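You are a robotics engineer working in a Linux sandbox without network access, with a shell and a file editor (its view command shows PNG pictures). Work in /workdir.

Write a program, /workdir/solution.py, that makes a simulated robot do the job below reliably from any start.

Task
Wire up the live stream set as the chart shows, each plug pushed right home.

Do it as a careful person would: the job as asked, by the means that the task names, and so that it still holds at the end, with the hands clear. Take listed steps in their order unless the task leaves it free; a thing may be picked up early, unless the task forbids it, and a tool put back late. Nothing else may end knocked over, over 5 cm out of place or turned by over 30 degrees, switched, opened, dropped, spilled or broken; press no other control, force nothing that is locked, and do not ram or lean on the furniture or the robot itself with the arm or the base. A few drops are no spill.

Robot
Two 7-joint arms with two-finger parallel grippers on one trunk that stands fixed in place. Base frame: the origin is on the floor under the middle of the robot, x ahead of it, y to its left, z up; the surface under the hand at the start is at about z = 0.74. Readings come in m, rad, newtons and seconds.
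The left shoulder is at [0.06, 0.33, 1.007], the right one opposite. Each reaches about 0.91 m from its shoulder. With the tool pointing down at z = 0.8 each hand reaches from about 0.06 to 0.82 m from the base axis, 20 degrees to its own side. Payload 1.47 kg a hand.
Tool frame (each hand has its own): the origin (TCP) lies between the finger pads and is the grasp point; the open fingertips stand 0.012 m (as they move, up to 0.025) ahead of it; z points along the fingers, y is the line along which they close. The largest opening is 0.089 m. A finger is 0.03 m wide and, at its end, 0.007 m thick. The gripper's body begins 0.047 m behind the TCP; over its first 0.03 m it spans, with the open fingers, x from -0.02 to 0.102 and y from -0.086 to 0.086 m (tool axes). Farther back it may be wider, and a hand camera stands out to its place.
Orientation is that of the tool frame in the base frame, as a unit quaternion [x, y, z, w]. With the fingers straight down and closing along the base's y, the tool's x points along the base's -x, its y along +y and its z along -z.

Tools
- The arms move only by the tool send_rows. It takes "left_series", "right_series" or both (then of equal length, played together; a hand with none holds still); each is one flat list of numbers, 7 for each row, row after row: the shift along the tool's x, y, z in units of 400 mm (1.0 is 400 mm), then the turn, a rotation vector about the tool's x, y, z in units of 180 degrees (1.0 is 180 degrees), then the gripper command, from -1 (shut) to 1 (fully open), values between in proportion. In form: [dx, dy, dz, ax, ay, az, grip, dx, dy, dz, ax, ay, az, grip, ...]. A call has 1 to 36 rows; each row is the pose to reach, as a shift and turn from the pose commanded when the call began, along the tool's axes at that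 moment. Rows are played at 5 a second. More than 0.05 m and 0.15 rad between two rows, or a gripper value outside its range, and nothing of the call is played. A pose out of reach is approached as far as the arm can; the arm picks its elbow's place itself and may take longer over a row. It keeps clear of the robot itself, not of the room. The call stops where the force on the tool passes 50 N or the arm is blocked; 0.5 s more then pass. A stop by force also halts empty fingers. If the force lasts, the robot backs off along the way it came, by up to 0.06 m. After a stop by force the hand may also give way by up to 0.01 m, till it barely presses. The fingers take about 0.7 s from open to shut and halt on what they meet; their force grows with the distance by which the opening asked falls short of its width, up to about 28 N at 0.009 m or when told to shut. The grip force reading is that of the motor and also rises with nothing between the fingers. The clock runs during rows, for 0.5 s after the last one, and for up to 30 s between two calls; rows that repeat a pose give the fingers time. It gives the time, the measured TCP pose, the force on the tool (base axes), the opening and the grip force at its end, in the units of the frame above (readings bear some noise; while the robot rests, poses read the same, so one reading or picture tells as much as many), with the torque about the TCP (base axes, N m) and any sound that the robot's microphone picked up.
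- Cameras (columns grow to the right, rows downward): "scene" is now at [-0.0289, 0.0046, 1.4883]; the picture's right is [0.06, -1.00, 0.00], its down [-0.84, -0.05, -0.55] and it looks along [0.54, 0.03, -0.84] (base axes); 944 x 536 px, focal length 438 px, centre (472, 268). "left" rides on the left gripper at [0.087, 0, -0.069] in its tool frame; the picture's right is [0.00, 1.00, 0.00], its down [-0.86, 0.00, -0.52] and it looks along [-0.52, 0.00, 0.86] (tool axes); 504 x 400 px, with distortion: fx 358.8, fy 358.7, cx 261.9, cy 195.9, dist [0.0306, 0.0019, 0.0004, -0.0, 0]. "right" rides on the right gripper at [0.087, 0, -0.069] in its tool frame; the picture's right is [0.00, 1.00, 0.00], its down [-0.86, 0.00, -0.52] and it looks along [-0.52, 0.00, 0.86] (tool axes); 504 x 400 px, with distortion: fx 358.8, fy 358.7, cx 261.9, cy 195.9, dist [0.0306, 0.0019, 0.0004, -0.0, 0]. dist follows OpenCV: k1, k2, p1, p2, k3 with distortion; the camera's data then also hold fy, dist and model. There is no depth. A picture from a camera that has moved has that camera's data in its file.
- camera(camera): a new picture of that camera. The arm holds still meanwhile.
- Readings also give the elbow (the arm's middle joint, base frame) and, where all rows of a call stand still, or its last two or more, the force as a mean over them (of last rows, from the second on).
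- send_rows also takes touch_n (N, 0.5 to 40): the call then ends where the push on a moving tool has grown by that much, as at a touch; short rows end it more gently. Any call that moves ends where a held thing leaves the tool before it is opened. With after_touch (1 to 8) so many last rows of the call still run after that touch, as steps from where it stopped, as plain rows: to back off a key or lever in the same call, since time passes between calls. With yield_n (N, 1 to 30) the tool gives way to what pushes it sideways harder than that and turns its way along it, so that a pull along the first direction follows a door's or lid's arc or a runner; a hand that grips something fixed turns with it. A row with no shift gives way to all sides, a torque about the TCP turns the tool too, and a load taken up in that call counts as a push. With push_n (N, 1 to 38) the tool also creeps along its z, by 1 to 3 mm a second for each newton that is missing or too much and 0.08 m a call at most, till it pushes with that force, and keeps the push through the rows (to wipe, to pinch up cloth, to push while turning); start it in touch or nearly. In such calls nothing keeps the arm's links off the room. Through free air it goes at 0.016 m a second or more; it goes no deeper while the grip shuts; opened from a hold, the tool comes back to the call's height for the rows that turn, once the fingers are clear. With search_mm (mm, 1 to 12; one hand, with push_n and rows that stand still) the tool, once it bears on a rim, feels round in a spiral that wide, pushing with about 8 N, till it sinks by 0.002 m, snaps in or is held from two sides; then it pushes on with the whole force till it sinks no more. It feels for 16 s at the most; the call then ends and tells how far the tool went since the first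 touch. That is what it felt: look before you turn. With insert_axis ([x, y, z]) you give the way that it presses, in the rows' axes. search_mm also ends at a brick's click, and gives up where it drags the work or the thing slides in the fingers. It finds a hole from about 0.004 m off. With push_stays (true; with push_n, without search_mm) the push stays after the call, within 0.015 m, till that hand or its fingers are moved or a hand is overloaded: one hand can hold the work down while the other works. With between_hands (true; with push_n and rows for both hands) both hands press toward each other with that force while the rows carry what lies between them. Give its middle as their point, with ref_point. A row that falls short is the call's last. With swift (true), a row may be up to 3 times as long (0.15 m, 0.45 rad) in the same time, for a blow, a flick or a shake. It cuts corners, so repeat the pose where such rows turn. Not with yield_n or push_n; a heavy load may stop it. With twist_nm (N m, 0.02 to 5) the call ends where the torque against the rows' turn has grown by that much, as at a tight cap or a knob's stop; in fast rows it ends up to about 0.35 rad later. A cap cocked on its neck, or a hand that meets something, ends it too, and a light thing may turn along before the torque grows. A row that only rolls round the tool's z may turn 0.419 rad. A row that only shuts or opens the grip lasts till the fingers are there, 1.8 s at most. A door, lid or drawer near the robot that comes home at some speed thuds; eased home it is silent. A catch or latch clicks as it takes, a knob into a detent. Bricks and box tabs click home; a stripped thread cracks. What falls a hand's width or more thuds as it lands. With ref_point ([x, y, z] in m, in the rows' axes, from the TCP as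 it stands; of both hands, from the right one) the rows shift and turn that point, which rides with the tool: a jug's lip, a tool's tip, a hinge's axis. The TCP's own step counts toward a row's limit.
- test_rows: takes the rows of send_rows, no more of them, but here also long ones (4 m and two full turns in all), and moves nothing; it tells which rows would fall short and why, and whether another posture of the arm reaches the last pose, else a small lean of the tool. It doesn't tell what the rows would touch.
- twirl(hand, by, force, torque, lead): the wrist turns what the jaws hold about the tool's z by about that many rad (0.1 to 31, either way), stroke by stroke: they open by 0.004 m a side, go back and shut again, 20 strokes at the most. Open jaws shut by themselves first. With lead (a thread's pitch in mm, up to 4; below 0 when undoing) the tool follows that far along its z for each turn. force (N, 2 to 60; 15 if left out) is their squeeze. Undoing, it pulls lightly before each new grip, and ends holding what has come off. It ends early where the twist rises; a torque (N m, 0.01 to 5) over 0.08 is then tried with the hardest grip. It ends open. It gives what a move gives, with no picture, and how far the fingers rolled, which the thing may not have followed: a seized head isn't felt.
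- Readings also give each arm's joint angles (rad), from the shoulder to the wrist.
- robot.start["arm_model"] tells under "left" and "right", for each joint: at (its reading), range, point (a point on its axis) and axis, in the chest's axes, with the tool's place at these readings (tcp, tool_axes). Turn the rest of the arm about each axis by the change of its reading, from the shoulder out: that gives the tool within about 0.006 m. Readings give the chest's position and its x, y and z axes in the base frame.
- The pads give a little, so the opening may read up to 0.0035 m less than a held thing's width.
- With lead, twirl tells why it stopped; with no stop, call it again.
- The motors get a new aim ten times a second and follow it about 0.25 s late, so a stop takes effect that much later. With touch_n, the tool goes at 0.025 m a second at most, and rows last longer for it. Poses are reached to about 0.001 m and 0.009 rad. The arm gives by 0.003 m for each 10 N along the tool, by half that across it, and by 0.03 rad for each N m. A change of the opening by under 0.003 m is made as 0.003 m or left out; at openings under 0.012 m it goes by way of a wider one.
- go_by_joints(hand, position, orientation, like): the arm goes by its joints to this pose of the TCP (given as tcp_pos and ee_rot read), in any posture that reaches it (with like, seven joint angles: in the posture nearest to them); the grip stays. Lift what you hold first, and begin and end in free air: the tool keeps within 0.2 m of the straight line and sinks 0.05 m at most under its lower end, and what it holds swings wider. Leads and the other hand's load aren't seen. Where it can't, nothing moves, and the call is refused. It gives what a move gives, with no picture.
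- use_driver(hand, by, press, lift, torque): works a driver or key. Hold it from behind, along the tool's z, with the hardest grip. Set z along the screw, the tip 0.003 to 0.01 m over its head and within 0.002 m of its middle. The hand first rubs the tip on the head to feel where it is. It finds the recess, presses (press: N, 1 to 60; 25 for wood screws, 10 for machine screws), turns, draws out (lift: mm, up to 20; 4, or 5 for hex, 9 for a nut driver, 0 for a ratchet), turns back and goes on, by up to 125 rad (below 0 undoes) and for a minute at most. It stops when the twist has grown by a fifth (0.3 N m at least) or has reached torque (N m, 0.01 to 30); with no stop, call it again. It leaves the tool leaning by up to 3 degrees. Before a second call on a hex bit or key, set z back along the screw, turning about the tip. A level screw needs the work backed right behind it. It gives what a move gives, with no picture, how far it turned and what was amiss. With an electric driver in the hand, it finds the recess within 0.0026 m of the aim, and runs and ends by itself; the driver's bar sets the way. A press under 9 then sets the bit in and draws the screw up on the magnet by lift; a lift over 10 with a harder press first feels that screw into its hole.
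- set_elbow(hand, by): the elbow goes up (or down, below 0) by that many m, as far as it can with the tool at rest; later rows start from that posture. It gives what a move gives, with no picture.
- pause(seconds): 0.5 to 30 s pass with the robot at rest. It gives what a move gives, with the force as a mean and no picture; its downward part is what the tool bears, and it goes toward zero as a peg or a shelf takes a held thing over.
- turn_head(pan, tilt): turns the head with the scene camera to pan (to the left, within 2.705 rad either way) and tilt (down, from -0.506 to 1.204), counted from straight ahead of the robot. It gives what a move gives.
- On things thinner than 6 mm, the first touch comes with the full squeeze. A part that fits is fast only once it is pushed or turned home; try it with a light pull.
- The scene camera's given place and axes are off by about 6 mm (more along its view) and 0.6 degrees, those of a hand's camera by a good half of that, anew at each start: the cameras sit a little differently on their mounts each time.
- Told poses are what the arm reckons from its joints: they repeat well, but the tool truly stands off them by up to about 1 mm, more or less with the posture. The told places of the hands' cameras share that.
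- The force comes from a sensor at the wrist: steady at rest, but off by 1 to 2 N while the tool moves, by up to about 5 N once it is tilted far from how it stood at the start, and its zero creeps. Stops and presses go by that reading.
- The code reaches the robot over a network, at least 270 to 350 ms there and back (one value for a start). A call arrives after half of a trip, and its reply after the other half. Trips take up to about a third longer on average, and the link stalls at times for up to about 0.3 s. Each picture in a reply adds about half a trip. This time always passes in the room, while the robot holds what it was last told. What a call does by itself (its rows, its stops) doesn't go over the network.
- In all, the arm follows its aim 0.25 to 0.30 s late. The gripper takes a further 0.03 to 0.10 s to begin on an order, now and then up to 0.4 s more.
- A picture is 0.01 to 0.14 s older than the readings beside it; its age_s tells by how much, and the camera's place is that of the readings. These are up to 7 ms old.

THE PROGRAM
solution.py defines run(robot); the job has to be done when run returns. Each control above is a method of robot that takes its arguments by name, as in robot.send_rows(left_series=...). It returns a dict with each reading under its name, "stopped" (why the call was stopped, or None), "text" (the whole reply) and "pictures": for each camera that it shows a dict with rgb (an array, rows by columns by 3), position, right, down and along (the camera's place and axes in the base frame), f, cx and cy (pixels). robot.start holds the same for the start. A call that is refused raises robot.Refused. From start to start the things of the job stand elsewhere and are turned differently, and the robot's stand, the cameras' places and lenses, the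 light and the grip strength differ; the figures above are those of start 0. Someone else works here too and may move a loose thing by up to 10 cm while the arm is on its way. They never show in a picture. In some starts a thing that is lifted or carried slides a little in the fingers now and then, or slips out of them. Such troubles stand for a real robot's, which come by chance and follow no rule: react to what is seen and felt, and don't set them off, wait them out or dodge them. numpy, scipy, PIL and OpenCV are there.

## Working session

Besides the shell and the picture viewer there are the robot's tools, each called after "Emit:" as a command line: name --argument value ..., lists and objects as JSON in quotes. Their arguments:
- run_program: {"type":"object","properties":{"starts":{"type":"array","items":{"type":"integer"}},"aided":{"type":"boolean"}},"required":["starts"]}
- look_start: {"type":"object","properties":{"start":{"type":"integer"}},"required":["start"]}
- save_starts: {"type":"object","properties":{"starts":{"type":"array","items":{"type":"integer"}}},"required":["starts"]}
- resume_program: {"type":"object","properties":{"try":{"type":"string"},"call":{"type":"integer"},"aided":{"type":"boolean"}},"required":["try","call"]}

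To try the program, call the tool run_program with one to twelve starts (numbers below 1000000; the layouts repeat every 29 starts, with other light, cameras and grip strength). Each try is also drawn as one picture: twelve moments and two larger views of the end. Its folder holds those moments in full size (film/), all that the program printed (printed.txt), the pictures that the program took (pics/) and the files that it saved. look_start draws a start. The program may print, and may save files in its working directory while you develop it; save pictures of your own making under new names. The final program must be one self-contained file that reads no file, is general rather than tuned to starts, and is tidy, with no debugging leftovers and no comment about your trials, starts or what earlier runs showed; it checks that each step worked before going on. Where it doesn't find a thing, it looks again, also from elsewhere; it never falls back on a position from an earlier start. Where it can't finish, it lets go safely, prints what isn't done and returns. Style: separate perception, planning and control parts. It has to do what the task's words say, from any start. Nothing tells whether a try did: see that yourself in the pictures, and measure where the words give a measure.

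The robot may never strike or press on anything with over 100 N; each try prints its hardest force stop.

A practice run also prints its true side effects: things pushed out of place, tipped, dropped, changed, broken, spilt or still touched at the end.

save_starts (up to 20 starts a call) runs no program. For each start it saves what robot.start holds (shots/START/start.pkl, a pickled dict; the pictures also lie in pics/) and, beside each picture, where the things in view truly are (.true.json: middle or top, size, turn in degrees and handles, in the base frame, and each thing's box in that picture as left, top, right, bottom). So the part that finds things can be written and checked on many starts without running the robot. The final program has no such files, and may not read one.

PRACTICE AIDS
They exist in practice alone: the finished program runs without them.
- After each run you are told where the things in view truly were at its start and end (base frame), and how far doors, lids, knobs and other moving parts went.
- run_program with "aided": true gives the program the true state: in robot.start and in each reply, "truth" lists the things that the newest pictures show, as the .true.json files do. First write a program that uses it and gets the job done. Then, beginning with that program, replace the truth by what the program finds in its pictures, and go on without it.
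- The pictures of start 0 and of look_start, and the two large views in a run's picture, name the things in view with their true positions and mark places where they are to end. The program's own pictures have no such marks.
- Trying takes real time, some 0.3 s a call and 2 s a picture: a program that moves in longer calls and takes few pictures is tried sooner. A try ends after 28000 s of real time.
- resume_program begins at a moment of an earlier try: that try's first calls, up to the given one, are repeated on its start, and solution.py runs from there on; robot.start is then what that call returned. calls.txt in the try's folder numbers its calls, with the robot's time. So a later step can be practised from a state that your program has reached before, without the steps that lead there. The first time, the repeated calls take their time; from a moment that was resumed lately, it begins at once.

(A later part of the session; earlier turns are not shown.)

```bash
cd /workdir && cat src/p1*.py
```

```text
# =============================================================================
# Perception: cameras
# =============================================================================

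def told_camera_pose(picture):
    axes = np.array([picture["right"], picture["down"], picture["along"]], float).T
    return Pose(np.array(picture["position"], float), Rotation.from_matrix(axes).as_matrix())


def table_grid(middle, reach, step, z):
    """A level grid of points, its rows along x and its columns along y."""
    x, y = (middle[i] + np.arange(-int(reach[i] / step), int(reach[i] / step) + 1) * step for i in (0, 1))
    return np.stack(np.broadcast_arrays(x[:, None], y[None], z), axis=-1)


def table_white(picture):
    """The colour of the table top, from the strip in front of the devices."""
    view = View(picture, told_camera_pose(picture), np.float32(1.0))
    strip = table_grid((0.46, 0.0), (0.07, 0.45), 4 * MM, TABLE_Z)
    colours = view.sample(view.rgb, strip)[view.sees(view.project(strip))]
    level = colours.mean(axis=1)
    return np.median(colours[level >= np.median(level)], axis=0)


class View:
    """A picture, in colours relative to the table top, with the lens and the pose of its camera."""

    def __init__(self, picture, pose, white):
        self.rgb = np.asarray(picture["rgb"], np.float32) / white
        self.grey = self.rgb.mean(axis=2)
        self.pose = pose
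        self.focal = np.array([picture["f"], picture.get("fy", picture["f"])], float)
        self.centre = np.array([picture["cx"], picture["cy"]], float)
        self.distortion = np.array(picture.get("dist", np.zeros(5)), float)
        self.unhidden = np.ones(self.grey.shape, np.float32)

    @cached_property
    def tint(self):
        """For each lead, how much of its hue each pixel holds."""
        chroma = self.rgb - self.grey[..., None]
        strength = (chroma ** 2).sum(axis=2)
        tints = {}
        for lead, colour in LEAD_COLOURS.items():
            own = np.float32(colour / np.mean(colour) - 1)
            along = chroma @ unit(own)
            tints[lead] = np.maximum(along - np.sqrt(np.maximum(strength - along ** 2, 0)), 0) / np.linalg.norm(own)
        return tints

    @cached_property
    def cover(self):
        """For each lead, the share of each pixel that it covers, whatever the shade."""
        return {lead: tint / (self.grey + np.float32(0.02)) for lead, tint in self.tint.items()}

    def any_lead(self, but=None):
        return np.max([cover for lead, cover in self.cover.items() if lead != but], axis=0)

    def hide(self, corners):
        """Mark what lies behind a convex shape as hidden."""
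        pixels = np.clip(self.project(corners), -2000, 2000).round().astype(np.int32)
        cv2.fillConvexPoly(self.unhidden, cv2.convexHull(pixels), 0.0)

    def hide_device(self, device, margin):
        for low, high in device.boxes():
            self.hide(device.frame.to_outer(box_corners(*zip(low - margin, high + margin))))

    def hide_fingers(self, tool, opening):
        end = np.interp(-opening, -np.array(list(FINGER_END)), list(FINGER_END.values()))
        for box in FINGER_BOXES:
            for side in (1, -1):
                self.hide(tool.to_outer(box_corners(*box) * MM * [1, side, -1] + [0, side * opening / 2, end]))

    def project(self, points, pose=None):
        local = (pose or self.pose).to_inner(points)
        depth = np.maximum(local[..., 2], 1e-3)
        x, y = local[..., 0] / depth, local[..., 1] / depth
        k1, k2, p1, p2, k3 = self.distortion
        r2 = x * x + y * y
        gain = 1 + r2 * (k1 + r2 * (k2 + r2 * k3))
        bent = np.stack([x * gain + 2 * p1 * x * y + p2 * (r2 + 2 * x * x),
                         y * gain + 2 * p2 * x * y + p1 * (r2 + 2 * y * y)], axis=-1)
        return bent * self.focal + self.centre

    def sees(self, pixels, margin=2):
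        rows, columns = self.grey.shape
        return np.all((pixels >= margin) & (pixels < [columns - margin, rows - margin]), axis=-1)

    def sample(self, image, points):
        """The image's values at a grid of points in space."""
        pixels = np.clip(self.project(points), -9, 9999).astype(np.float32)
        return cv2.remap(image, pixels, None, cv2.INTER_LINEAR)

    def at_height(self, point, z):
        """Where the sight line through a point meets the level z."""
        ray = point - self.pose.pos
        return self.pose.pos + ray * (z - self.pose.pos[2]) / ray[..., 2:]


def read_pixels(image, pixels):
    return map_coordinates(image, [pixels[..., 1], pixels[..., 0]], order=1, mode="nearest")


def find_edges(image, pixels, normals, reach):
    """Along each normal, the place where the image rises most, and by how much per pixel."""
    steps = np.arange(-reach, reach + 0.01, 0.5)
    profiles = read_pixels(image, pixels[:, None] + steps[:, None] * normals[:, None])
    slopes = profiles[:, 2:] - profiles[:, :-2]
    rise = slopes.max(axis=1)
    peak = steps[1:-1][slopes.argmax(axis=1)]
    weights = np.maximum(slopes - 0.5 * rise[:, None], 1e-9) * (abs(steps[1:-1] - peak[:, None]) <= 1.5)
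    offset = weights @ steps[1:-1] / weights.sum(axis=1)
    return pixels + offset[:, None] * normals, rise


def finger_edges(opening):
    """Points on the fingers' straight outlines in the tool frame, and points just further along them."""
    end = FINGER_END[min(FINGER_END, key=lambda known: abs(known - opening))]
    edges = (((-11, 0.26, -1.42), (11, 0.26, -1.42), 8),        # mm: x, out from the pad, back from the end
             ((-15.24, 0.26, 26), (-15.24, 0.26, 4), 8),
             ((15.55, 3, 0), (15.55, 5.5, 0), 4),
             ((15.55, 7.02, 3), (15.55, 7.02, 11), 6),
             ((7.48, 14.01, 12), (7.48, 14.01, 23), 6))
    points = np.vstack([np.linspace(a, b, count) for a, b, count in edges])
    along = np.vstack([np.tile(unit(np.subtract(b, a)), (count, 1)) for a, b, count in edges])

    def both_fingers(side_step):
        mirrored = [(points + side * side_step * along) * MM * [1, side, -1] + [0, side * opening / 2, end]
                    for side in (1, -1)]
        return np.vstack(mirrored)
    return both_fingers(0.0), both_fingers(0.5)


def calibrate_mount(shots, told_mount):
    """The true pose of a hand camera in the tool frame, from the outlines of the fingers.

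    shots holds (picture, opening) pairs. Returns None if the outlines aren't seen clearly.
    """
    scenes = []
    for picture, opening in shots:
        view = View(picture, told_mount, np.float32(1.0))
        points, further = finger_edges(opening)
        tangent = unit(view.project(further) - view.project(points))
        image = cv2.GaussianBlur(view.grey, (0, 0), 0.7)
        scenes.append((view, image, points, tangent[:, ::-1] * [1, -1]))

    grid = np.arange(-14, 14.1, 1.0) * MM
    shifts = np.stack(np.meshgrid(grid, grid, grid), axis=-1).reshape(-1, 3)
    contrast = np.zeros(len(shifts))
    for view, image, points, outward in scenes:
        pixels = view.project(points - shifts[:, None])
        levels = np.log(image + 8)
        step = read_pixels(levels, pixels + 3 * outward) - read_pixels(levels, pixels - 3 * outward)
        contrast += np.clip(step, -0.5, 0.9).sum(axis=1)
    change = np.r_[shifts[contrast.argmax()] @ told_mount.axes, 0, 0, 0]

    spread = np.r_[[5 * MM] * 3, [0.3 * DEG] * 3]
    for reach in (6, 4, 3):
        found = [find_edges(image, view.project(points, told_mount.nudged(change)), outward, reach)
                 for view, image, points, outward in scenes]

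        def misses(trial):
            pose = told_mount.nudged(trial)
            return np.concatenate([((view.project(points, pose) - edges) * outward).sum(axis=1)[rise > 8]
                                   for (view, _, points, outward), (edges, rise) in zip(scenes, found)])
        change = robust_fit(misses, change, spread, noise=0.35)
    fitting = np.sum(abs(misses(change)) < 0.8) / sum(len(scene[2]) for scene in scenes)
    return told_mount.nudged(change) if fitting > 0.7 else None


def robust_fit(misses, start, spread, noise, expected=0.0):
    """Least squares that discounts outliers and draws the unknowns toward what is expected."""
    def terms(trial):
        scaled = misses(trial) / noise
        return np.r_[np.sign(scaled) * np.sqrt(2 * np.log1p(scaled ** 2 / 2)), (trial - expected) / spread]
    return least_squares(terms, start, x_scale=spread, max_nfev=40).x
```

```bash
cd /workdir && cat src/p2*.py
```

```text
# =============================================================================
# Perception: devices
# =============================================================================

DRAWING_STEP = 0.25 * MM
DRAWING_HEIGHTS = (74 * MM, -6 * MM)
SEARCH_YAWS = np.arange(-30, 31, 10) * DEG


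@lru_cache(maxsize=None)
def lettering(text, bold):
    sheet = Image.new("L", (60 * len(text) + 40, 100))
    ImageDraw.Draw(sheet).text((10, 5), text, fill=255, font=ImageFont.load_default(64), stroke_width=2 * bold)
    return np.asarray(sheet.crop(sheet.getbbox()), np.float32) / 255


def front_grid(kind, step, margin):
    """Places on a drawing of a device's front: to the right of its middle, and above the table."""
    count = int((kind.width / 2 + margin) / step)
    return np.meshgrid(np.arange(-count, count + 1) * step, np.arange(*DRAWING_HEIGHTS, -step))


@lru_cache(maxsize=None)
def front_drawing(kind, step, blur, margin):
    """How a device's front looks, in colours relative to the table top."""
    right, height = front_grid(kind, DRAWING_STEP, margin)
    colour = np.array(kind.colour)
    ink = 0.8 if colour.max() < 0.4 else 0.2
    drawing = np.ones(right.shape + (3,)) * colour

    def paint(cover, shade):
        drawing[:] += cover[..., None] * (shade - drawing)

    def write(text, bold, middle, level, size):
        letters = lettering(text, bold)
        column = ((right - middle) / (size[0] * MM) + 0.5) * letters.shape[1] - 0.5
        row = ((level - height) / (size[1] * MM) + 0.5) * letters.shape[0] - 0.5
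        paint(map_coordinates(letters, [row, column], order=1), ink)

    paint(height > FRONT_TOP, 1.2 * colour)
    paint((height < FRONT_BOTTOM) | (abs(right) > kind.width / 2 - 1 * MM), 0.7)
    write(kind.name.upper(), False, 0.0, NAME_HEIGHT, (kind.name_width_mm, 7.8))
    for socket in kind.sockets:
        across, up = abs(right - socket.offset), abs(height - SOCKET_HEIGHT)
        half = np.array([socket.kind.pin_width, socket.kind.pin_height]) / 2 + HOLE_MARGIN
        write(socket.label, True, socket.offset, LABEL_HEIGHT, socket.label_size)
        paint((across < PLATE_SIZE[0] / 2) & (up < PLATE_SIZE[1] / 2), 0.78 if min(colour) > 0.8 else 0.88)
        paint(np.hypot(across, up) < half[0] if socket.kind.is_round else (across < half[0]) & (up < half[1]), 0.12)
    drawing = cv2.GaussianBlur(drawing.astype(np.float32), (0, 0), blur / DRAWING_STEP)
    wanted_right, wanted_height = front_grid(kind, step, margin)
    pixels = np.stack([wanted_right - right[0, 0], height[0, 0] - wanted_height], axis=-1) / DRAWING_STEP
    return cv2.remap(drawing, pixels.astype(np.float32), None, cv2.INTER_LINEAR, borderMode=cv2.BORDER_REPLICATE)


def detail(image, scale):
    """An image less its slow shading."""
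    return image - cv2.GaussianBlur(image, (0, 0), scale)


def likeness(image, pattern):
    """Correlation with a pattern at each place, marked down where the image is much fainter than the pattern."""
    rows, columns = pattern.shape
    pattern = pattern - pattern.mean()
    product = cv2.matchTemplate(image, pattern, cv2.TM_CCORR) / pattern.size
    power = cv2.boxFilter(image * image, -1, (columns, rows), anchor=(0, 0))[:len(product), :product.shape[1]]
    return product / (pattern.std() * np.sqrt(power + 0.1 * pattern.var()))


def search_front(view, kind, middle, reach, yaws, step):
    """The best matches (score, device) for a front within reach (ahead, sideways) of a place."""
    image = view.rgb
    pixel = np.linalg.norm(np.r_[middle, TABLE_Z] - view.pose.pos) / view.focal[0]
    drawing = front_drawing(kind, step, round(max(0.9 * pixel, 0.6 * step), 4), -3 * MM)
    if step > 1.5 * pixel:
        image = cv2.GaussianBlur(image, (0, 0), 0.5 * step / pixel)
    tint, pattern = drawing.mean(axis=(0, 1)), detail(drawing.mean(axis=2), 8 * MM / step)
    spare = int(16 * MM / step)
    count = int((reach[1] + kind.width / 2) / step)
    right, height = np.meshgrid(np.arange(-count, count + 1) * step,
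                                DRAWING_HEIGHTS[0] - np.arange(-spare, len(drawing) + spare) * step)
    rows, columns = drawing.shape[:2]
    matches = []
    for yaw in yaws:
        depth_reach = reach[0] + reach[1] * abs(np.sin(yaw))
        for ahead in np.arange(-depth_reach, depth_reach + 0.01, 0.02):
            plane = Device(kind, *(middle + ahead * heading(yaw)[:2]), yaw)
            strip = view.sample(image, plane.front_point(right, height))
            score = likeness(detail(strip.mean(axis=2), 8 * MM / step), pattern)
            seen = cv2.boxFilter(strip, -1, (columns, rows), anchor=(0, 0))[:score.shape[0], :score.shape[1]]
            ratio = np.log((seen + 0.02) / (tint + 0.02))
            score -= 3 * ratio.std(axis=2) + 0.5 * np.maximum(abs(ratio.mean(axis=2)) - 0.25, 0)
            row, column = np.unravel_index(score.argmax(), score.shape)
            point = plane.front_point(right[0, column + columns // 2], SOCKET_HEIGHT + (spare - row) * step)
            x, y, _ = view.at_height(point, TABLE_Z + SOCKET_HEIGHT)
            if abs(x - middle[0]) < reach[0] + 0.02:
                matches.append((float(score[row, column]), Device(kind, x, y, yaw)))
    matches.sort(key=lambda match: -match[0])
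    distinct = []
    for score, device in matches:
        if all(np.hypot(device.x - other.x, device.y - other.y) > 0.04 for _, other in distinct):
            distinct.append((score, device))
    return distinct[:3]


def find_devices(view):
    """The rough poses of the devices that a view of the whole table shows, by name."""
    choices = [[match for match in search_front(view, kind, np.array([0.64, 0.0]), (0.16, 0.62), SEARCH_YAWS, 2.5 * MM)
                if match[0] > 0.15] + [(0.0, None)] for kind in DEVICES.values()]

    def merit(matches):
        found = [device for _, device in matches if device]
        overlap = any(np.hypot(a.x - b.x, a.y - b.y) < 0.4 * (a.kind.width + b.kind.width)
                      for a, b in permutations(found, 2))
        return -1.0 if overlap else sum(score for score, _ in matches)
    return {device.kind.name: device for _, device in max(product(*choices), key=merit) if device}


def scene_correction(view, rough, exact):
    """The change to a camera's pose that makes it see the devices where they were measured."""
    seen, true = (np.array([devices[name].front_point(0.0, SOCKET_HEIGHT) for name in rough])
                  for devices in (rough, exact))
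    return robust_fit(lambda trial: (view.project(true, view.pose.nudged(trial)) - view.project(seen)).ravel(),
                      np.zeros(6), np.r_[[6 * MM] * 3, [0.6 * DEG] * 3], noise=1.0)


@dataclass(frozen=True)
class Mark:
    """A patch of a front that can be matched; its precision (across, up) is in mm."""
    name: str
    place: tuple
    half_size: tuple
    precision: tuple
    mix: tuple = (1.0, 1.0, 1.0)


def front_marks(kind):
    marks = []
    for socket in kind.sockets:
        marks.append(Mark(socket.label, (socket.offset, SOCKET_HEIGHT),
                          (socket.kind.pin_width / 2 + 3.5 * MM, 6.5 * MM), (0.1, 0.12)))
        marks.append(Mark("label " + socket.label, (socket.offset, LABEL_HEIGHT),
                          (socket.label_size[0] / 2 * MM + 2 * MM, 7 * MM), (0.5, 0.3)))
    quarter = kind.name_width_mm / 4 * MM
    hue = tuple(np.subtract(kind.colour, np.mean(kind.colour)))
    for side in (-1, 1):
        marks.append(Mark(f"name {side}", (side * quarter, NAME_HEIGHT), (quarter + 1 * MM, 5.5 * MM), (2.0, 0.25)))
        if np.linalg.norm(hue) > 0.1:
            marks.append(Mark(f"corner {side}", (side * (kind.width / 2 - 3 * MM), FRONT_BOTTOM + 3 * MM),
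                              (8 * MM, 8 * MM), (1.0, 0.5), hue))
    return marks


def partial_likeness(image, seen, pattern, known):
    """Correlation with a pattern at each place, over the pixels that both show; 0 where too few do."""
    image, pattern = image - image.mean(), pattern - pattern[known > 0].mean()

    def total(values, weights):
        return cv2.matchTemplate(values * seen, weights * known, cv2.TM_CCORR)
    count = total(1, 1) + 1e-6
    image_mean, pattern_mean = total(image, 1) / count, total(1, pattern) / count
    image_power = total(image ** 2, 1) / count - image_mean ** 2
    pattern_power = total(1, pattern ** 2) / count - pattern_mean ** 2
    product = total(image, pattern) / count - image_mean * pattern_mean
    enough = (count > 0.35 * known.sum()) & (pattern_power > 0.5 * pattern[known > 0].var())
    return enough * product / np.sqrt(np.maximum(image_power * pattern_power, 1e-14))


def best_shift(score, least):
    """How far (across, down) from the middle of a map its peak is, or None if that is weak or at the rim."""
    row, column = np.unravel_index(score.argmax(), score.shape)
    rows, columns = score.shape
    if score[row, column] < least or not (0 < row < rows - 1 and 0 < column < columns - 1):
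        return None
    return np.array([column - columns // 2 + peak_offset(score[row, column - 1:column + 2]),
                     row - rows // 2 + peak_offset(score[row - 1:row + 2, column])])


def bare(view, points):
    """1 at the points that neither a finger nor a lead hides, else 0."""
    unhidden = cv2.erode(view.unhidden * (view.any_lead() < 0.45), np.ones((3, 3)))
    return np.floor(view.sample(unhidden, points) + 0.01)


def match_marks(view, device, reach):
    """Where the marks of a front are really seen: (mark, a point on its sight line)."""
    step = 0.5 * MM
    pixel = np.linalg.norm(device.front_point(0.0, SOCKET_HEIGHT) - view.pose.pos) / view.focal[0]
    drawing = front_drawing(device.kind, step, round(max(1.1 * pixel, 0.4 * MM), 4), 6 * MM)
    right, height = front_grid(device.kind, step, 6 * MM)
    spare = int(reach / step)
    found = []
    for mark in front_marks(device.kind):
        columns = np.flatnonzero(abs(right[0] - mark.place[0]) <= mark.half_size[0])
        rows = np.flatnonzero(abs(height[:, 0] - mark.place[1]) <= mark.half_size[1])
        points = device.front_point(*np.meshgrid(
            right[0, columns[0]] + np.arange(-spare, len(columns) + spare) * step,
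            height[rows[0], 0] - np.arange(-spare, len(rows) + spare) * step))
        mix = np.float32(mark.mix)
        pattern = drawing[np.ix_(rows, columns)] @ mix
        shift = best_shift(partial_likeness(view.sample(view.rgb, points) @ mix, bare(view, points),
                                            pattern, np.ones_like(pattern)), 0.6)
        if shift is not None:
            found.append((mark, device.front_point(*(mark.place + shift * step * [1, -1]))))
    return found


def peak_offset(values):
    bend = values[0] - 2 * values[1] + values[2]
    return float(0.5 * (values[0] - values[2]) / bend) if bend < -1e-9 else 0.0


def refine_front(view, device, reaches=(8 * MM, 4 * MM, 2.5 * MM), yaw_spread=8 * DEG):
    """The exact pose of a front from a near view, and the names of the marks that agree with it.

    The device is None when too little of the front is recognised.
    """
    first = np.array([device.x, device.y, device.yaw])
    for reach in reaches:
        found = match_marks(view, device, reach)
        if len(found) < 2:
            return None, set()
        rays = np.array([point for _, point in found]) - view.pose.pos
        places = np.array([mark.place for mark, _ in found])
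        precision = np.array([mark.precision for mark, _ in found])

        def misses(trial):
            plane = Pose(np.r_[trial[:2], TABLE_Z], turn(trial[2]))
            eye, ray = plane.to_inner(view.pose.pos), rays @ plane.axes
            hits = eye - ray * eye[0] / ray[:, :1]
            return (hits[:, 1:] * [-1, 1] - places) / MM

        pose = np.array([device.x, device.y, device.yaw])
        for slack in (reach / MM / 4, 0.0):
            pose = robust_fit(lambda trial: (misses(trial) / (precision + slack)).ravel(), pose,
                              np.array([0.02, 0.02, yaw_spread]), noise=1.0, expected=first)
        device = Device(device.kind, *pose)
    agreeing = {mark.name for (mark, _), miss in zip(found, abs(misses(pose)) - 2 * precision) if miss.max() < 0.6}
    return (device, agreeing) if len(agreeing) >= 2 else (None, set())


def measure_device(view, expected, reach):
    """The exact pose of a device that a near view shows within reach of where it is expected, or None."""
    device, marks = refine_front(view, expected)
    if len(marks) < 3:
        matches = search_front(view, expected.kind, np.array([expected.x, expected.y]), (reach, reach),
                               expected.yaw + SEARCH_YAWS[1:-1] * 0.7, 1.5 * MM)
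        if matches and matches[0][0] > 0.15:
            device, marks = refine_front(view, matches[0][1])
    return device if len(marks) >= 3 else None


def front_creep(before, now, device, label):
    """How far a socket has moved over the table between two near views, or None if that can't be seen."""
    step, spare, offset = 0.5 * MM, 24, device.kind.socket(label).offset
    half = device.kind.width / 2 + 2 * MM
    columns = np.arange(max(-half, offset - 0.06) / step - spare, min(half, offset + 0.06) / step + spare)
    rows = np.arange(FRONT_TOP / step + spare, -spare, -1)
    points = device.front_point(*np.meshgrid(columns * step, rows * step))
    inner = points[spare:-spare, spare:-spare]
    known = cv2.erode(bare(before, inner), np.ones((5, 5)))
    if known.mean() < 0.05:
        return None
    score = partial_likeness(now.sample(detail(now.grey, 6), points), cv2.erode(bare(now, points), np.ones((5, 5))),
                             before.sample(detail(before.grey, 6), inner), known)
    shift = best_shift(score, 0.5)
    trace("  creep", round(float(score.max()), 2), round(float(known.mean()), 2))
    if shift is None:
        return None
    middle = inner[known > 0].mean(axis=0)
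    seen = middle + step * (shift[0] * heading(device.yaw - np.pi / 2) - shift[1] * UP)
    return now.at_height(seen, middle[2]) - middle


def has_moved(before, now, device):
    """Whether two views from the same place differ over much of a device."""
    (low, high), (tower_low, tower_high) = device.boxes()
    points = device.frame.to_outer(np.vstack([box_corners(*np.linspace(low, high, 7).T),
                                              box_corners(*np.linspace(tower_low, tower_high, 4).T)]))
    change = abs(cv2.GaussianBlur(now.rgb - before.rgb, (0, 0), 2.5)).max(axis=2)
    share = np.mean(read_pixels(change, now.project(points)) > 0.15)
    trace("  changed", device.kind.name, round(share, 2))
    return share > 0.15
```

```bash
cd /workdir && cat src/p3*.py
```

```text
# =============================================================================
# Perception: leads and plugs
# =============================================================================

@dataclass(frozen=True, eq=False)
class Plug:
    lead: str
    kind: PlugKind
    pose: Pose

    @property
    def middle(self):
        return self.pose.to_outer([-self.kind.length / 2, 0.0, 0.0])

    @property
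    def tail(self):
        return self.pose.to_outer([-self.kind.length - SLEEVE_LENGTH, 0.0, 0.0])

    def at(self, pose):
        return Plug(self.lead, self.kind, pose)

    def corners(self, margin):
        """The corners of a box about its body and sleeve."""
        kind = self.kind
        half = np.array([kind.width, kind.height]) / 2 + margin
        return self.pose.to_outer(box_corners((-kind.length - SLEEVE_LENGTH, margin), *zip(-half, half)))


@lru_cache(maxsize=None)
def plug_pattern(kind, yaw, step):
    """Weights for a plug seen from above, centred on its body: positive on it, negative around it."""
    local = table_grid((0, 0), [kind.length / 2 + 20 * MM] * 2, step, 0.0) @ turn(yaw)
    along, across = local[..., 0], abs(local[..., 1])
    beside, beyond = across - kind.width / 2, abs(along) - kind.length / 2
    body = (beside < -0.5 * MM) & (beyond < -0.5 * MM)
    tail = (along < 0) & (beyond > 0) & (beyond < 18 * MM)
    parts = ((body, 0.42), (tail & (across < 1.6 * MM), 0.08),
             ((beyond < 0) & (beside > 1.5 * MM) & (beside < 5 * MM), -0.22),
             (tail & (beyond > 4 * MM) & (across > 5 * MM) & (across < 9 * MM), -0.12),
             ((along > 0) & (beyond > 4 * MM) & (beyond < 14 * MM) & (across < 5 * MM), -0.16))
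    return sum(part * weight / part.sum() for part, weight in parts).astype(np.float32)


def search_plugs(view, lead, kind, middle, reach, step):
    """Plugs of one lead and kind that lie within reach of a place: (score, plug). A clear plug scores near 1."""
    grid = table_grid(middle, np.add(reach, 0.03), step, TABLE_Z + kind.height / 2)
    own = np.clip(view.sample(view.cover[lead], grid) / 0.3 - 1, -1, 1)
    others = view.sample(view.any_lead(but=lead), grid)
    known = (view.sample(view.unhidden, grid) > 0.5) & ((others < 0.3) | (own > 0))
    signs = np.where(known, own, -0.2).astype(np.float32)
    yaws = np.arange(-180, 180, 10) * DEG
    scores = np.array([cv2.filter2D(signs, -1, plug_pattern(kind, yaw, step)) for yaw in yaws])
    best = scores.max(axis=0)
    found = []
    while best.max() > 0.4 and len(found) < 4:
        place = np.unravel_index(best.argmax(), best.shape)
        around = scores[(slice(None), *place)]
        index = around.argmax()
        yaw = yaws[index] + 10 * DEG * peak_offset(around.take([index - 1, index, index + 1], mode="wrap"))
        found.append((float(best[place]), Plug(lead, kind, Pose(grid[place], turn(yaw)).ahead(kind.length / 2))))
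        for taken in (grid[place], grid[place] - 0.015 * heading(yaw)):
            best[np.linalg.norm(grid - taken, axis=-1) < 0.018] = 0
    return found


def find_plugs(view, lead, kinds, middle, reach, step):
    """The plugs of a lead that lie within reach of a place, each as the kind that suits it best; best first."""
    matches = [match for kind in kinds for match in search_plugs(view, lead, kind, middle, reach, step)]
    distinct = []
    for score, plug in sorted(matches, key=lambda match: -match[0]):
        if all(np.linalg.norm(plug.middle - other.middle) > 0.02 for _, other in distinct):
            distinct.append((score, plug))
    return distinct


def crowding(view, plug):
    """The share of the room for the fingers at a plug that other leads take up."""
    room = plug.pose.to_outer(table_grid((-0.018, 0.0), (0.019, plug.kind.width / 2 + 0.011), 1.5 * MM, 0.0))
    return float(np.mean(view.sample(view.any_lead(but=plug.lead), room) > 0.25))


@lru_cache(maxsize=None)
def plug_parts(kind):
    """The body and the sleeve as convex shapes: (corners, radius of the rounding about them)."""
    angles = np.arange(24) * np.pi / 12

    def ring(x, radius):
        return np.c_[np.full(24, x), radius * np.cos(angles), radius * np.sin(angles)]

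    ends = (-kind.rounding, kind.rounding - kind.length)
    half_width, half_height = kind.width / 2 - kind.rounding, kind.height / 2 - kind.rounding
    if kind.is_round:
        body = np.vstack([ring(x, half_width) for x in ends])
    else:
        body = np.array([(x, y * half_width, z * half_height) for x in ends for y in (-1, 1) for z in (-1, 1)])
    sleeve = np.vstack([ring(-kind.length, SLEEVE_RADII[0]), ring(-kind.length - SLEEVE_LENGTH, SLEEVE_RADII[1])])
    return (body, kind.rounding), (sleeve, 0.0)


def plug_outline(view, kind, pose):
    """Points along a plug's outline: their place in the plug, the way out in the picture, and the rounding in pixels."""
    points, outward, rounding = [], [], []
    for corners, radius in plug_parts(kind):
        pixels = view.project(pose.to_outer(corners)).astype(np.float32)
        hull = cv2.convexHull(pixels, returnPoints=False).ravel()
        for a, b in zip(hull, np.roll(hull, -1)):
            side = pixels[b] - pixels[a]
            count = int(np.clip(np.linalg.norm(side) / 3, 1, 12))
            points += [corners[a] + (corners[b] - corners[a]) * (i + 0.5) / count for i in range(count)]
            outward += [unit(np.array([side[1], -side[0]]))] * count
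            rounding += [radius] * count
    depth = view.pose.to_inner(pose.to_outer(points))[:, 2]
    return np.array(points), np.array(outward), np.array(rounding) * view.focal[0] / depth


def fit_plug(views, plug, spread_mm, spread_deg, reaches=(8, 4, 2.5)):
    """A plug as its outline in some views places it, and the share of the outline that fits in the worst.

    The spreads tell how far it may be from where it is expected, along and about its own axes.
    """
    lead, kind, expected = plug.lead, plug.kind, plug.pose
    change = np.zeros(7)                 # the last unknown is how much blur swells the outline
    spread = np.r_[np.multiply(spread_mm, MM), np.multiply(spread_deg, DEG), 0.3]
    for reach in reaches:
        pose, traced = expected.nudged(change[:6]), []
        for view in views:
            points, outward, rounding = plug_outline(view, kind, pose)
            pixels = view.project(pose.to_outer(points)) + rounding[:, None] * outward
            edges, rise = find_edges(-cv2.GaussianBlur(view.tint[lead], (0, 0), 0.7), pixels, outward, reach)
            inside, outside = (read_pixels(view.cover[lead], edges + side * outward) for side in (-2.5, 3))
            clear = view.sees(edges, 4) & (rise > 0.01) & (inside > 0.5) & (outside < 0.5)
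            traced.append((view, points[clear], outward[clear],
                           edges[clear] - (rounding[:, None] * outward)[clear], len(points)))

        def misses_by_view(trial):
            pose = expected.nudged(trial[:6])
            return [((view.project(pose.to_outer(points)) - edges) * outward).sum(axis=1) + trial[6]
                    for view, points, outward, edges, _ in traced]
        change = robust_fit(lambda trial: np.concatenate(misses_by_view(trial)), change, spread, noise=reach / 5)
    fitting = min(np.sum(abs(misses) < 1.0) / count for misses, (*_, count) in zip(misses_by_view(change), traced))
    return plug.at(expected.nudged(change[:6])), fitting


def measure_plug(views, rough, kinds):
    """A loose plug from some near views, or None. One that nearly lies flat is taken to do so."""
    fits = []
    for kind in kinds:
        flat = Pose(np.r_[rough.middle[:2], TABLE_Z + kind.height / 2], turn(rough.pose.yaw)).ahead(kind.length / 2)
        lying, _ = fit_plug(views, Plug(rough.lead, kind, flat), (4, 4, 0.01), (0.01, 0.01, 10))
        free, fitting = fit_plug(views, lying, (4, 4, 4), (0.01 if kind.is_round else 8, 10, 10))
        change = lying.pose.change_to(free.pose)
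        trace("  measure", kind.name, round(fitting, 2), mm(free.middle - lying.middle), deg(change[3:]))
        is_flat = free.middle[2] - lying.middle[2] < 2.2 * MM and abs(change[4]) < 5.5 * DEG
        fits.append((fitting, lying if is_flat else free))
    fitting, plug = max(fits, key=lambda fit: fit[0])
    return plug if fitting > 0.25 else None


def lead_votes(view, plug):
    """For each lead, 1 where a view shows it, -1 where it plainly isn't, and 0 where it may be hidden.

    The plug itself doesn't count as a part of its lead.
    """
    own = np.zeros(view.grey.shape, np.uint8)
    for corners, radius in plug_parts(plug.kind):
        outline = cv2.convexHull(view.project(plug.pose.to_outer(corners)).round().astype(np.int32))
        cv2.fillConvexPoly(own, outline, 1)
        cv2.polylines(own, [outline], True, 1, thickness=7 + int(4 * radius / MM))
    empty = (view.any_lead() < 0.45) & (own == 0)
    return {lead: (np.float32((cover > 0.45) & ((own == 0) | (lead != plug.lead))) - empty) * view.unhidden
            for lead, cover in view.cover.items()}


def cord_tops(views, plug, reach):
    """For each lead, points on the upper side of its cord about a plug: where the views agree that it is."""
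    votes = [lead_votes(view, plug) for view in views]
    grid = table_grid(plug.middle, (reach, reach), 1 * MM, TABLE_Z)
    heights = {lead: np.zeros(grid.shape[:2]) for lead in LEAD_COLOURS}
    for height in np.arange(2, 40, 2.5) * MM:
        pixels = [np.clip(view.project(grid + height * UP), -9, 9999).astype(np.float32) for view in views]
        for lead in LEAD_COLOURS:
            cast = np.array([cv2.remap(vote[lead], at, None, cv2.INTER_LINEAR) for vote, at in zip(votes, pixels)])
            agreed = (cast.min(axis=0) > -0.5) & ((cast > 0.5).sum(axis=0) >= (1 if height < 3 * MM else 2))
            heights[lead][agreed] = height
    return {lead: (grid + top[..., None] * UP)[top > 0] for lead, top in heights.items()}


def follow_cord(plug, tops):
    """Poses along a plug's own cord, each pointing toward the plug, for as far as the cord is seen."""
    place, way, poses, lost = plug.tail, -heading(plug.pose.yaw), [], 0
    while lost < 3 and len(poses) < 12:
        ahead = place + 9 * MM * way
        near = tops[np.linalg.norm((tops - ahead)[:, :2], axis=1) < 7 * MM]
        lost = 0 if len(near) > 15 else lost + 1
        if not lost:
            ahead = near.mean(axis=0)
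            way = unit(way + unit((ahead - place) * [1, 1, 0]))
            poses.append(Pose(np.r_[ahead[:2], TABLE_Z], turn(np.arctan2(-way[1], -way[0]))))
        place = ahead
    return poses


def measure_held(view, expected):
    """A plug between the fingers, or None. One view can't tell its height from its place, so the height is kept."""
    plug, fitting = fit_plug([view], expected, (3, 0.3, 0.05), (0.01, 2, 1))
    trace("  held", round(fitting, 2), mm(expected.pose.change_to(plug.pose)[:3]), deg(expected.pose.change_to(plug.pose)[3:]))
    return plug if fitting > 0.2 else None


def measure_gap(view, seated, expected_gap):
    """How far a plug in a socket is from being home, or None if it isn't seen there."""
    plug, fitting = fit_plug([view], seated.at(seated.pose.ahead(-expected_gap)), (3, 1, 0.2), (1, 3, 2))
    trace("  gap fit", round(fitting, 2), mm(seated.pose.change_to(plug.pose)[:3]), deg(seated.pose.change_to(plug.pose)[3:]))
    return -seated.pose.to_inner(plug.pose.pos)[0] if fitting > 0.2 else None
```

```bash
cd /workdir && cat src/p4*.py
```

```text
# =============================================================================
# Planning
#
# A hand's pose has its origin at the TCP, x where a held plug points and z up the wrist.
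# =============================================================================

TRAVEL_Z = TABLE_Z + 0.082 + FINGER_LENGTH       # the finger ends then pass over the devices' bases
CAMERA_IN_HAND = np.array([-0.087, 0.0, 0.069])
PLUG_LOOKS = ((-0.125, 0.0, 0.19), (-0.055, 0.045, 0.18), (-0.055, -0.045, 0.18))    # of the camera, from a plug
LEANS = (0.0, 8 * DEG, 15 * DEG)                 # leaning the fingers forward lengthens the reach
SKEWS = np.array([0, 10, -10, 20, -20, 30, -30]) * DEG      # of the fingers, against a plug
FIRM_SETBACKS = (5 * MM, 8 * MM, 11 * MM)        # of the fingers' front edges, behind a plug's shoulder
LOOSE_SETBACKS = tuple(np.array([0, -6, -12, -18, 17, 23, 29]) * MM)
AIM_OFFSETS = np.array([(0, 0), (0, 1.5), (0, -1.5), (1.5, 0), (-1.5, 0), (0, 3), (1.8, 1.8), (-1.8, 1.8),
                        (1.8, -1.8), (-1.8, -1.8)]) * MM


def hand_for(place):
    return "left" if place[1] > 0 else "right"


def level_hand(place, yaw=0.0):
    return Pose(np.array(place, float), turn(yaw))


def parking_pose(hand):
    return level_hand([0.30, 0.50 * SIDE[hand], 0.98], 25 * DEG * SIDE[hand])


def raised(pose):
    return pose.shifted(UP * max(TRAVEL_Z - pose.pos[2], 0.0))


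@lru_cache(maxsize=None)
def hand_points(opening):
    """Points on the outside of a hand: its fingers, its body, its camera and its wrist."""
    fingers = [box_corners(*box) * MM * [-1, side, 1] + [0, side * opening / 2, -FINGER_LENGTH]
               for box in FINGER_BOXES for side in (1, -1)]
    body = box_corners((-0.02, 0.02), np.linspace(-1, 1, 7) * (0.042 + opening / 2), (0.047, 0.08, 0.12))
    camera = box_corners((-0.102, -0.06), (-0.025, 0.025), (0.047, 0.11))
    wrist = [0.047 * heading(yaw) + height * UP for yaw in np.arange(12) * 30 * DEG for height in (0.1, 0.2, 0.3)]
    return np.vstack([*fingers, body, camera, wrist])


def clearance(pose, opening, devices):
    points = pose.to_outer(hand_points(round(opening, 3)))
    return min((device.distance(points) for device in devices), default=np.inf)


def kept_clear(pose, devices):
    """A pose, drawn back toward the robot as far as it takes to keep the open hand off the devices."""
    while clearance(pose, MAX_OPENING, devices) < 8 * MM:
        pose = pose.shifted([-5 * MM, 0.0, 0.0])
    return pose


def hand_angles(hand, pose):
    """Yaw, pitch and roll, with the yaw in the range that this wrist can turn through."""
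    angles = Rotation.from_matrix(pose.axes).as_euler("ZYX")
    middle = 80 * DEG * SIDE[hand]
    return np.r_[middle + wrap(angles[0] - middle), angles[1:]]


def interpolate(hand, poses, step, turn_step=0.12):
    """The poses after the first, with as many between them as the steps call for."""
    path = []
    for start, end in zip(poses, poses[1:]):
        first, shift = hand_angles(hand, start), end.pos - start.pos
        swing = hand_angles(hand, end) - first
        count = int(max(np.linalg.norm(shift) / step, np.linalg.norm(swing) / turn_step)) + 1
        path += [Pose(start.pos + share * shift, turn(*(first + share * swing)))
                 for share in np.arange(1, count + 1) / count]
    return path


def route(hand, start, goal, devices):
    """Waypoints: up, across in front of the devices, and down."""
    across = interpolate(hand, [raised(start), raised(goal)], 0.038, 0.115)[:-1]
    return [raised(start), *(kept_clear(pose, devices) for pose in across), raised(goal), goal]


def plug_look_pose(place, offset, devices):
    camera = np.r_[place[:2], TABLE_Z] + offset
    return kept_clear(level_hand(camera - CAMERA_IN_HAND), devices)


def front_look_pose(place, yaw, distance, devices):
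    """Where an open hand sees a front from, a distance before a place on it."""
    return kept_clear(raised(level_hand(place, yaw).ahead(-distance)), devices)


def pair_up(links, plugs, devices):
    """Give each of a lead's loose plugs one of its empty sockets, so that the cord needn't cross itself."""
    count = min(len(links), len(plugs))

    def travel(order):
        return sum(np.sum((devices[link.device].seat(link.label).pos - plug.middle) ** 2)
                   for link, plug in zip(order, plugs))
    return list(zip(min(permutations(links, count), key=travel), plugs))


def cord_course(first, second):
    """About where the cord comes to lie between two plugs: a curve that leaves both straight back."""
    share = np.linspace(0, 1, 40)[:, None]
    for pull in np.arange(0.02, 0.3, 0.01):
        a, b, c, d = first.tail, first.tail - pull * first.pose.axes[:, 0], second.tail - pull * second.pose.axes[:, 0], second.tail
        course = (1 - share) ** 3 * a + 3 * share * (1 - share) * ((1 - share) * b + share * c) + share ** 3 * d
        if np.linalg.norm(np.diff(course, axis=0), axis=1).sum() > CORD_LENGTH:
            break
    return course


def burying(first, second, loose):
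    """About how many loose plugs of other leads the cord between two plugs would come to cover."""
    course = cord_course(first, second)
    distances = [np.linalg.norm((course - plug.middle)[:, :2], axis=1).min() for plug in loose if plug.lead != first.lead]
    return float(np.exp(-(np.array(distances) / 0.028) ** 2).sum())


@dataclass(frozen=True, eq=False)
class Grasp:
    pose: Pose               # of the hand
    opening: float           # with which the fingers go down
    hold: Pose               # the plug in the hand's frame, once the fingers have squared it up
    cost: float
    free: bool               # no other cord is in the fingers' way
    firm: bool               # fit to push the plug home with

    def hand_at(self, plug_pose):
        return plug_pose @ self.hold.inverse()


def finger_room(cords, width, needed):
    """The best gap for one finger beside a thing: (cost, gap, whether no cord is in its way).

    The cords are points seen from the middle of the fingers' ends, with y toward this finger.
    """
    along, out, height = abs(cords[:, 0]), cords[:, 1] - width / 2, cords[:, 2]

    def in_the_way(gap):
        at_end = (along < FINGER_WIDTH / 2 + 1.5 * MM) & (out < gap + FINGER_THICKNESS + 1.5 * MM) & (height > -1.5 * MM)
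        at_joint = (along < 9 * MM) & (out < gap + 16 * MM) & (height > 10 * MM)
        return int(np.sum((at_end | at_joint) & (out > -width / 2)))
    options = [(in_the_way(needed + spare * MM), needed + spare * MM, cost)
               for spare, cost in ((5, 0.0), (3.5, 0.3), (2.5, 0.8), (1.7, 1.5))]
    return min((cost + 0.5 * blocked, gap, blocked < 5) for blocked, gap, cost in options)


def pinch(ends, width, skew, cords, lead):
    """How the fingers fit about a piece of a lead: (the hand's pose, its opening, a cost, whether they are free)."""
    own = ends.to_inner(cords[lead])
    local = np.vstack([own[abs(own[:, 1]) > width / 2 + 3 * MM],
                       *(ends.to_inner(points) for other, points in cords.items() if other != lead)])
    needed = FINGER_WIDTH / 2 * np.tan(abs(skew)) + width / 2 * (1 / np.cos(skew) - 1)
    (left_cost, left, left_free), (right_cost, right, right_free) = (
        finger_room(local * [1, side, 1], width, needed) for side in (1, -1))
    pose = ends.ahead(0.0, (left - right) / 2, FINGER_LENGTH)
    return pose, width + left + right, left_cost + right_cost, left_free and right_free


def body_grasps(plug, cords, lean):
    """All ways to take a plug by its body."""
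    pitch = -np.arcsin(plug.pose.axes[2, 0])
    for skew, setback, lift in product(SKEWS, FIRM_SETBACKS + LOOSE_SETBACKS, (1.5 * MM, 4.8 * MM)):
        behind = setback + FINGER_WIDTH / 2
        spot = plug.pose.to_outer([-behind, 0.0, 0.0])
        height = max(TABLE_Z + lift + np.sin(lean) * FINGER_WIDTH / 2, plug.middle[2] - 6.5 * MM)
        ends = Pose(np.r_[spot[:2], height], turn(plug.pose.yaw + skew, -lean))
        pose, opening, cost, free = pinch(ends, plug.kind.width, skew, cords, plug.lead)
        hold = ends.ahead(0.0, 0.0, FINGER_LENGTH).inverse() @ Pose(spot, turn(ends.yaw, pitch)).ahead(behind)
        cost += abs(skew) / (8 * DEG) + abs(setback - FIRM_SETBACKS[0]) / (4 * MM) + lift / (1.5 * MM)
        firm = free and setback in FIRM_SETBACKS and abs(pitch) < 12 * DEG
        yield Grasp(pose, opening, hold, cost, free, firm)


def cord_grasps(plug, cords):
    """All ways to take a plug by its cord."""
    for piece in follow_cord(plug, cords[plug.lead])[1:]:
        pose, opening, cost, free = pinch(piece.ahead(0.0, 0.0, 0.5 * MM), CORD_WIDTH + 3 * MM, 0.0, cords, plug.lead)
        cost += np.linalg.norm(piece.pos - plug.middle) / (6 * MM)
        yield Grasp(pose, opening, pose.inverse() @ plug.pose, cost, free, False)


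def shortlist(grasps, devices):
    """The best of some grasps for each turn of the wrist, as far as they keep off the devices; best first."""
    chosen = []
    for grasp in sorted(grasps, key=lambda grasp: (not grasp.free, grasp.cost)):
        if (all(abs(wrap(grasp.pose.yaw - other.pose.yaw)) > 8 * DEG for other in chosen)
                and clearance(grasp.pose, grasp.opening, devices) > 3 * MM):
            chosen.append(grasp)
    return chosen


def firm_grasps(plug, cords, devices, lean):
    return shortlist((grasp for grasp in body_grasps(plug, cords, lean) if grasp.firm), devices)


def loose_grasps(plug, cords, devices):
    """Ways to take a plug that will do to move it, with the hand either way round."""
    grasps = [*body_grasps(plug, cords, 0.0), *cord_grasps(plug, cords)]
    about = Pose(np.zeros(3), turn(np.pi))
    grasps += [replace(grasp, pose=grasp.pose @ about, hold=about @ grasp.hold, cost=grasp.cost + 4) for grasp in grasps]
    return shortlist((replace(grasp, firm=False) for grasp in grasps), devices)


def socket_grasp(kind, plug_pose, lean):
    """The way to take a plug that sticks in its socket."""
    ends = plug_pose.ahead(-FIRM_SETBACKS[0] - FINGER_WIDTH / 2, 0.0, -5 * MM).pos
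    pose = Pose(ends, turn(plug_pose.yaw, -lean)).ahead(0.0, 0.0, FINGER_LENGTH)
    return Grasp(pose, kind.width + 0.012, pose.inverse() @ plug_pose, 0.0, True, True)


def resting_places(view, plug, grasp, seat, devices):
    """Poses for a held plug on a free part of the table, pointing at its socket; best first."""
    hand = grasp.hold.inverse().pos
    room = np.vstack([table_grid(middle, reach, 2 * MM, 0.0)
                      for middle, reach in (((-0.015, 0.0), (0.033, 0.028)), (hand, (0.02, 0.028)))])
    others, places = view.any_lead(but=plug.lead), []
    for ahead, left in product(np.arange(0.04, 0.23, 0.02), np.arange(-0.10, 0.101, 0.02)):
        spot = seat.ahead(-plug.kind.pin_length - ahead, left).pos
        pose = Pose(np.r_[spot[:2], TABLE_Z + plug.kind.height / 2], seat.axes)
        points = pose.to_outer(room)
        if min(device.distance(points) for device in devices) > 0.015:
            taken = np.mean([view.sample(others, points + height * UP) > 0.25 for height in (0.0, 0.02)])
            places.append((np.hypot(ahead - 0.07, left) + 5 * taken, pose))
    return [pose for _, pose in sorted(places, key=lambda place: place[0])]


def stroke(kind, start, load, advance, swings):
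    """Poses of a plug that is pushed on while it is rocked, which eases it in before its device slides away.

    The push builds up at once by the load, and goes on evenly by the advance.
    """
    rocking = np.array([0.195, 0.0, 0.0] if kind.is_round else [0.0, 0.06, 0.0])
    pivot, rows = 3.5 * MM, 8 * swings
    return [start.ahead(pivot + load * min(row / 3, 1.0) + advance * row / rows)
            .nudged(np.r_[0.0, 0.0, 0.0, rocking * np.sin(row * np.pi / 4)]).ahead(-pivot)
            for row in range(1, rows + 1)]


def rocked_poses(kind, plug_pose):
    """The farthest poses that pushing a plug home calls for."""
    return stroke(kind, plug_pose.ahead(8 * MM), 0.0, 0.0, 1)[1::4]


def has_entered(kind, gap):
    return gap < kind.pin_length - 2.5 * MM
```

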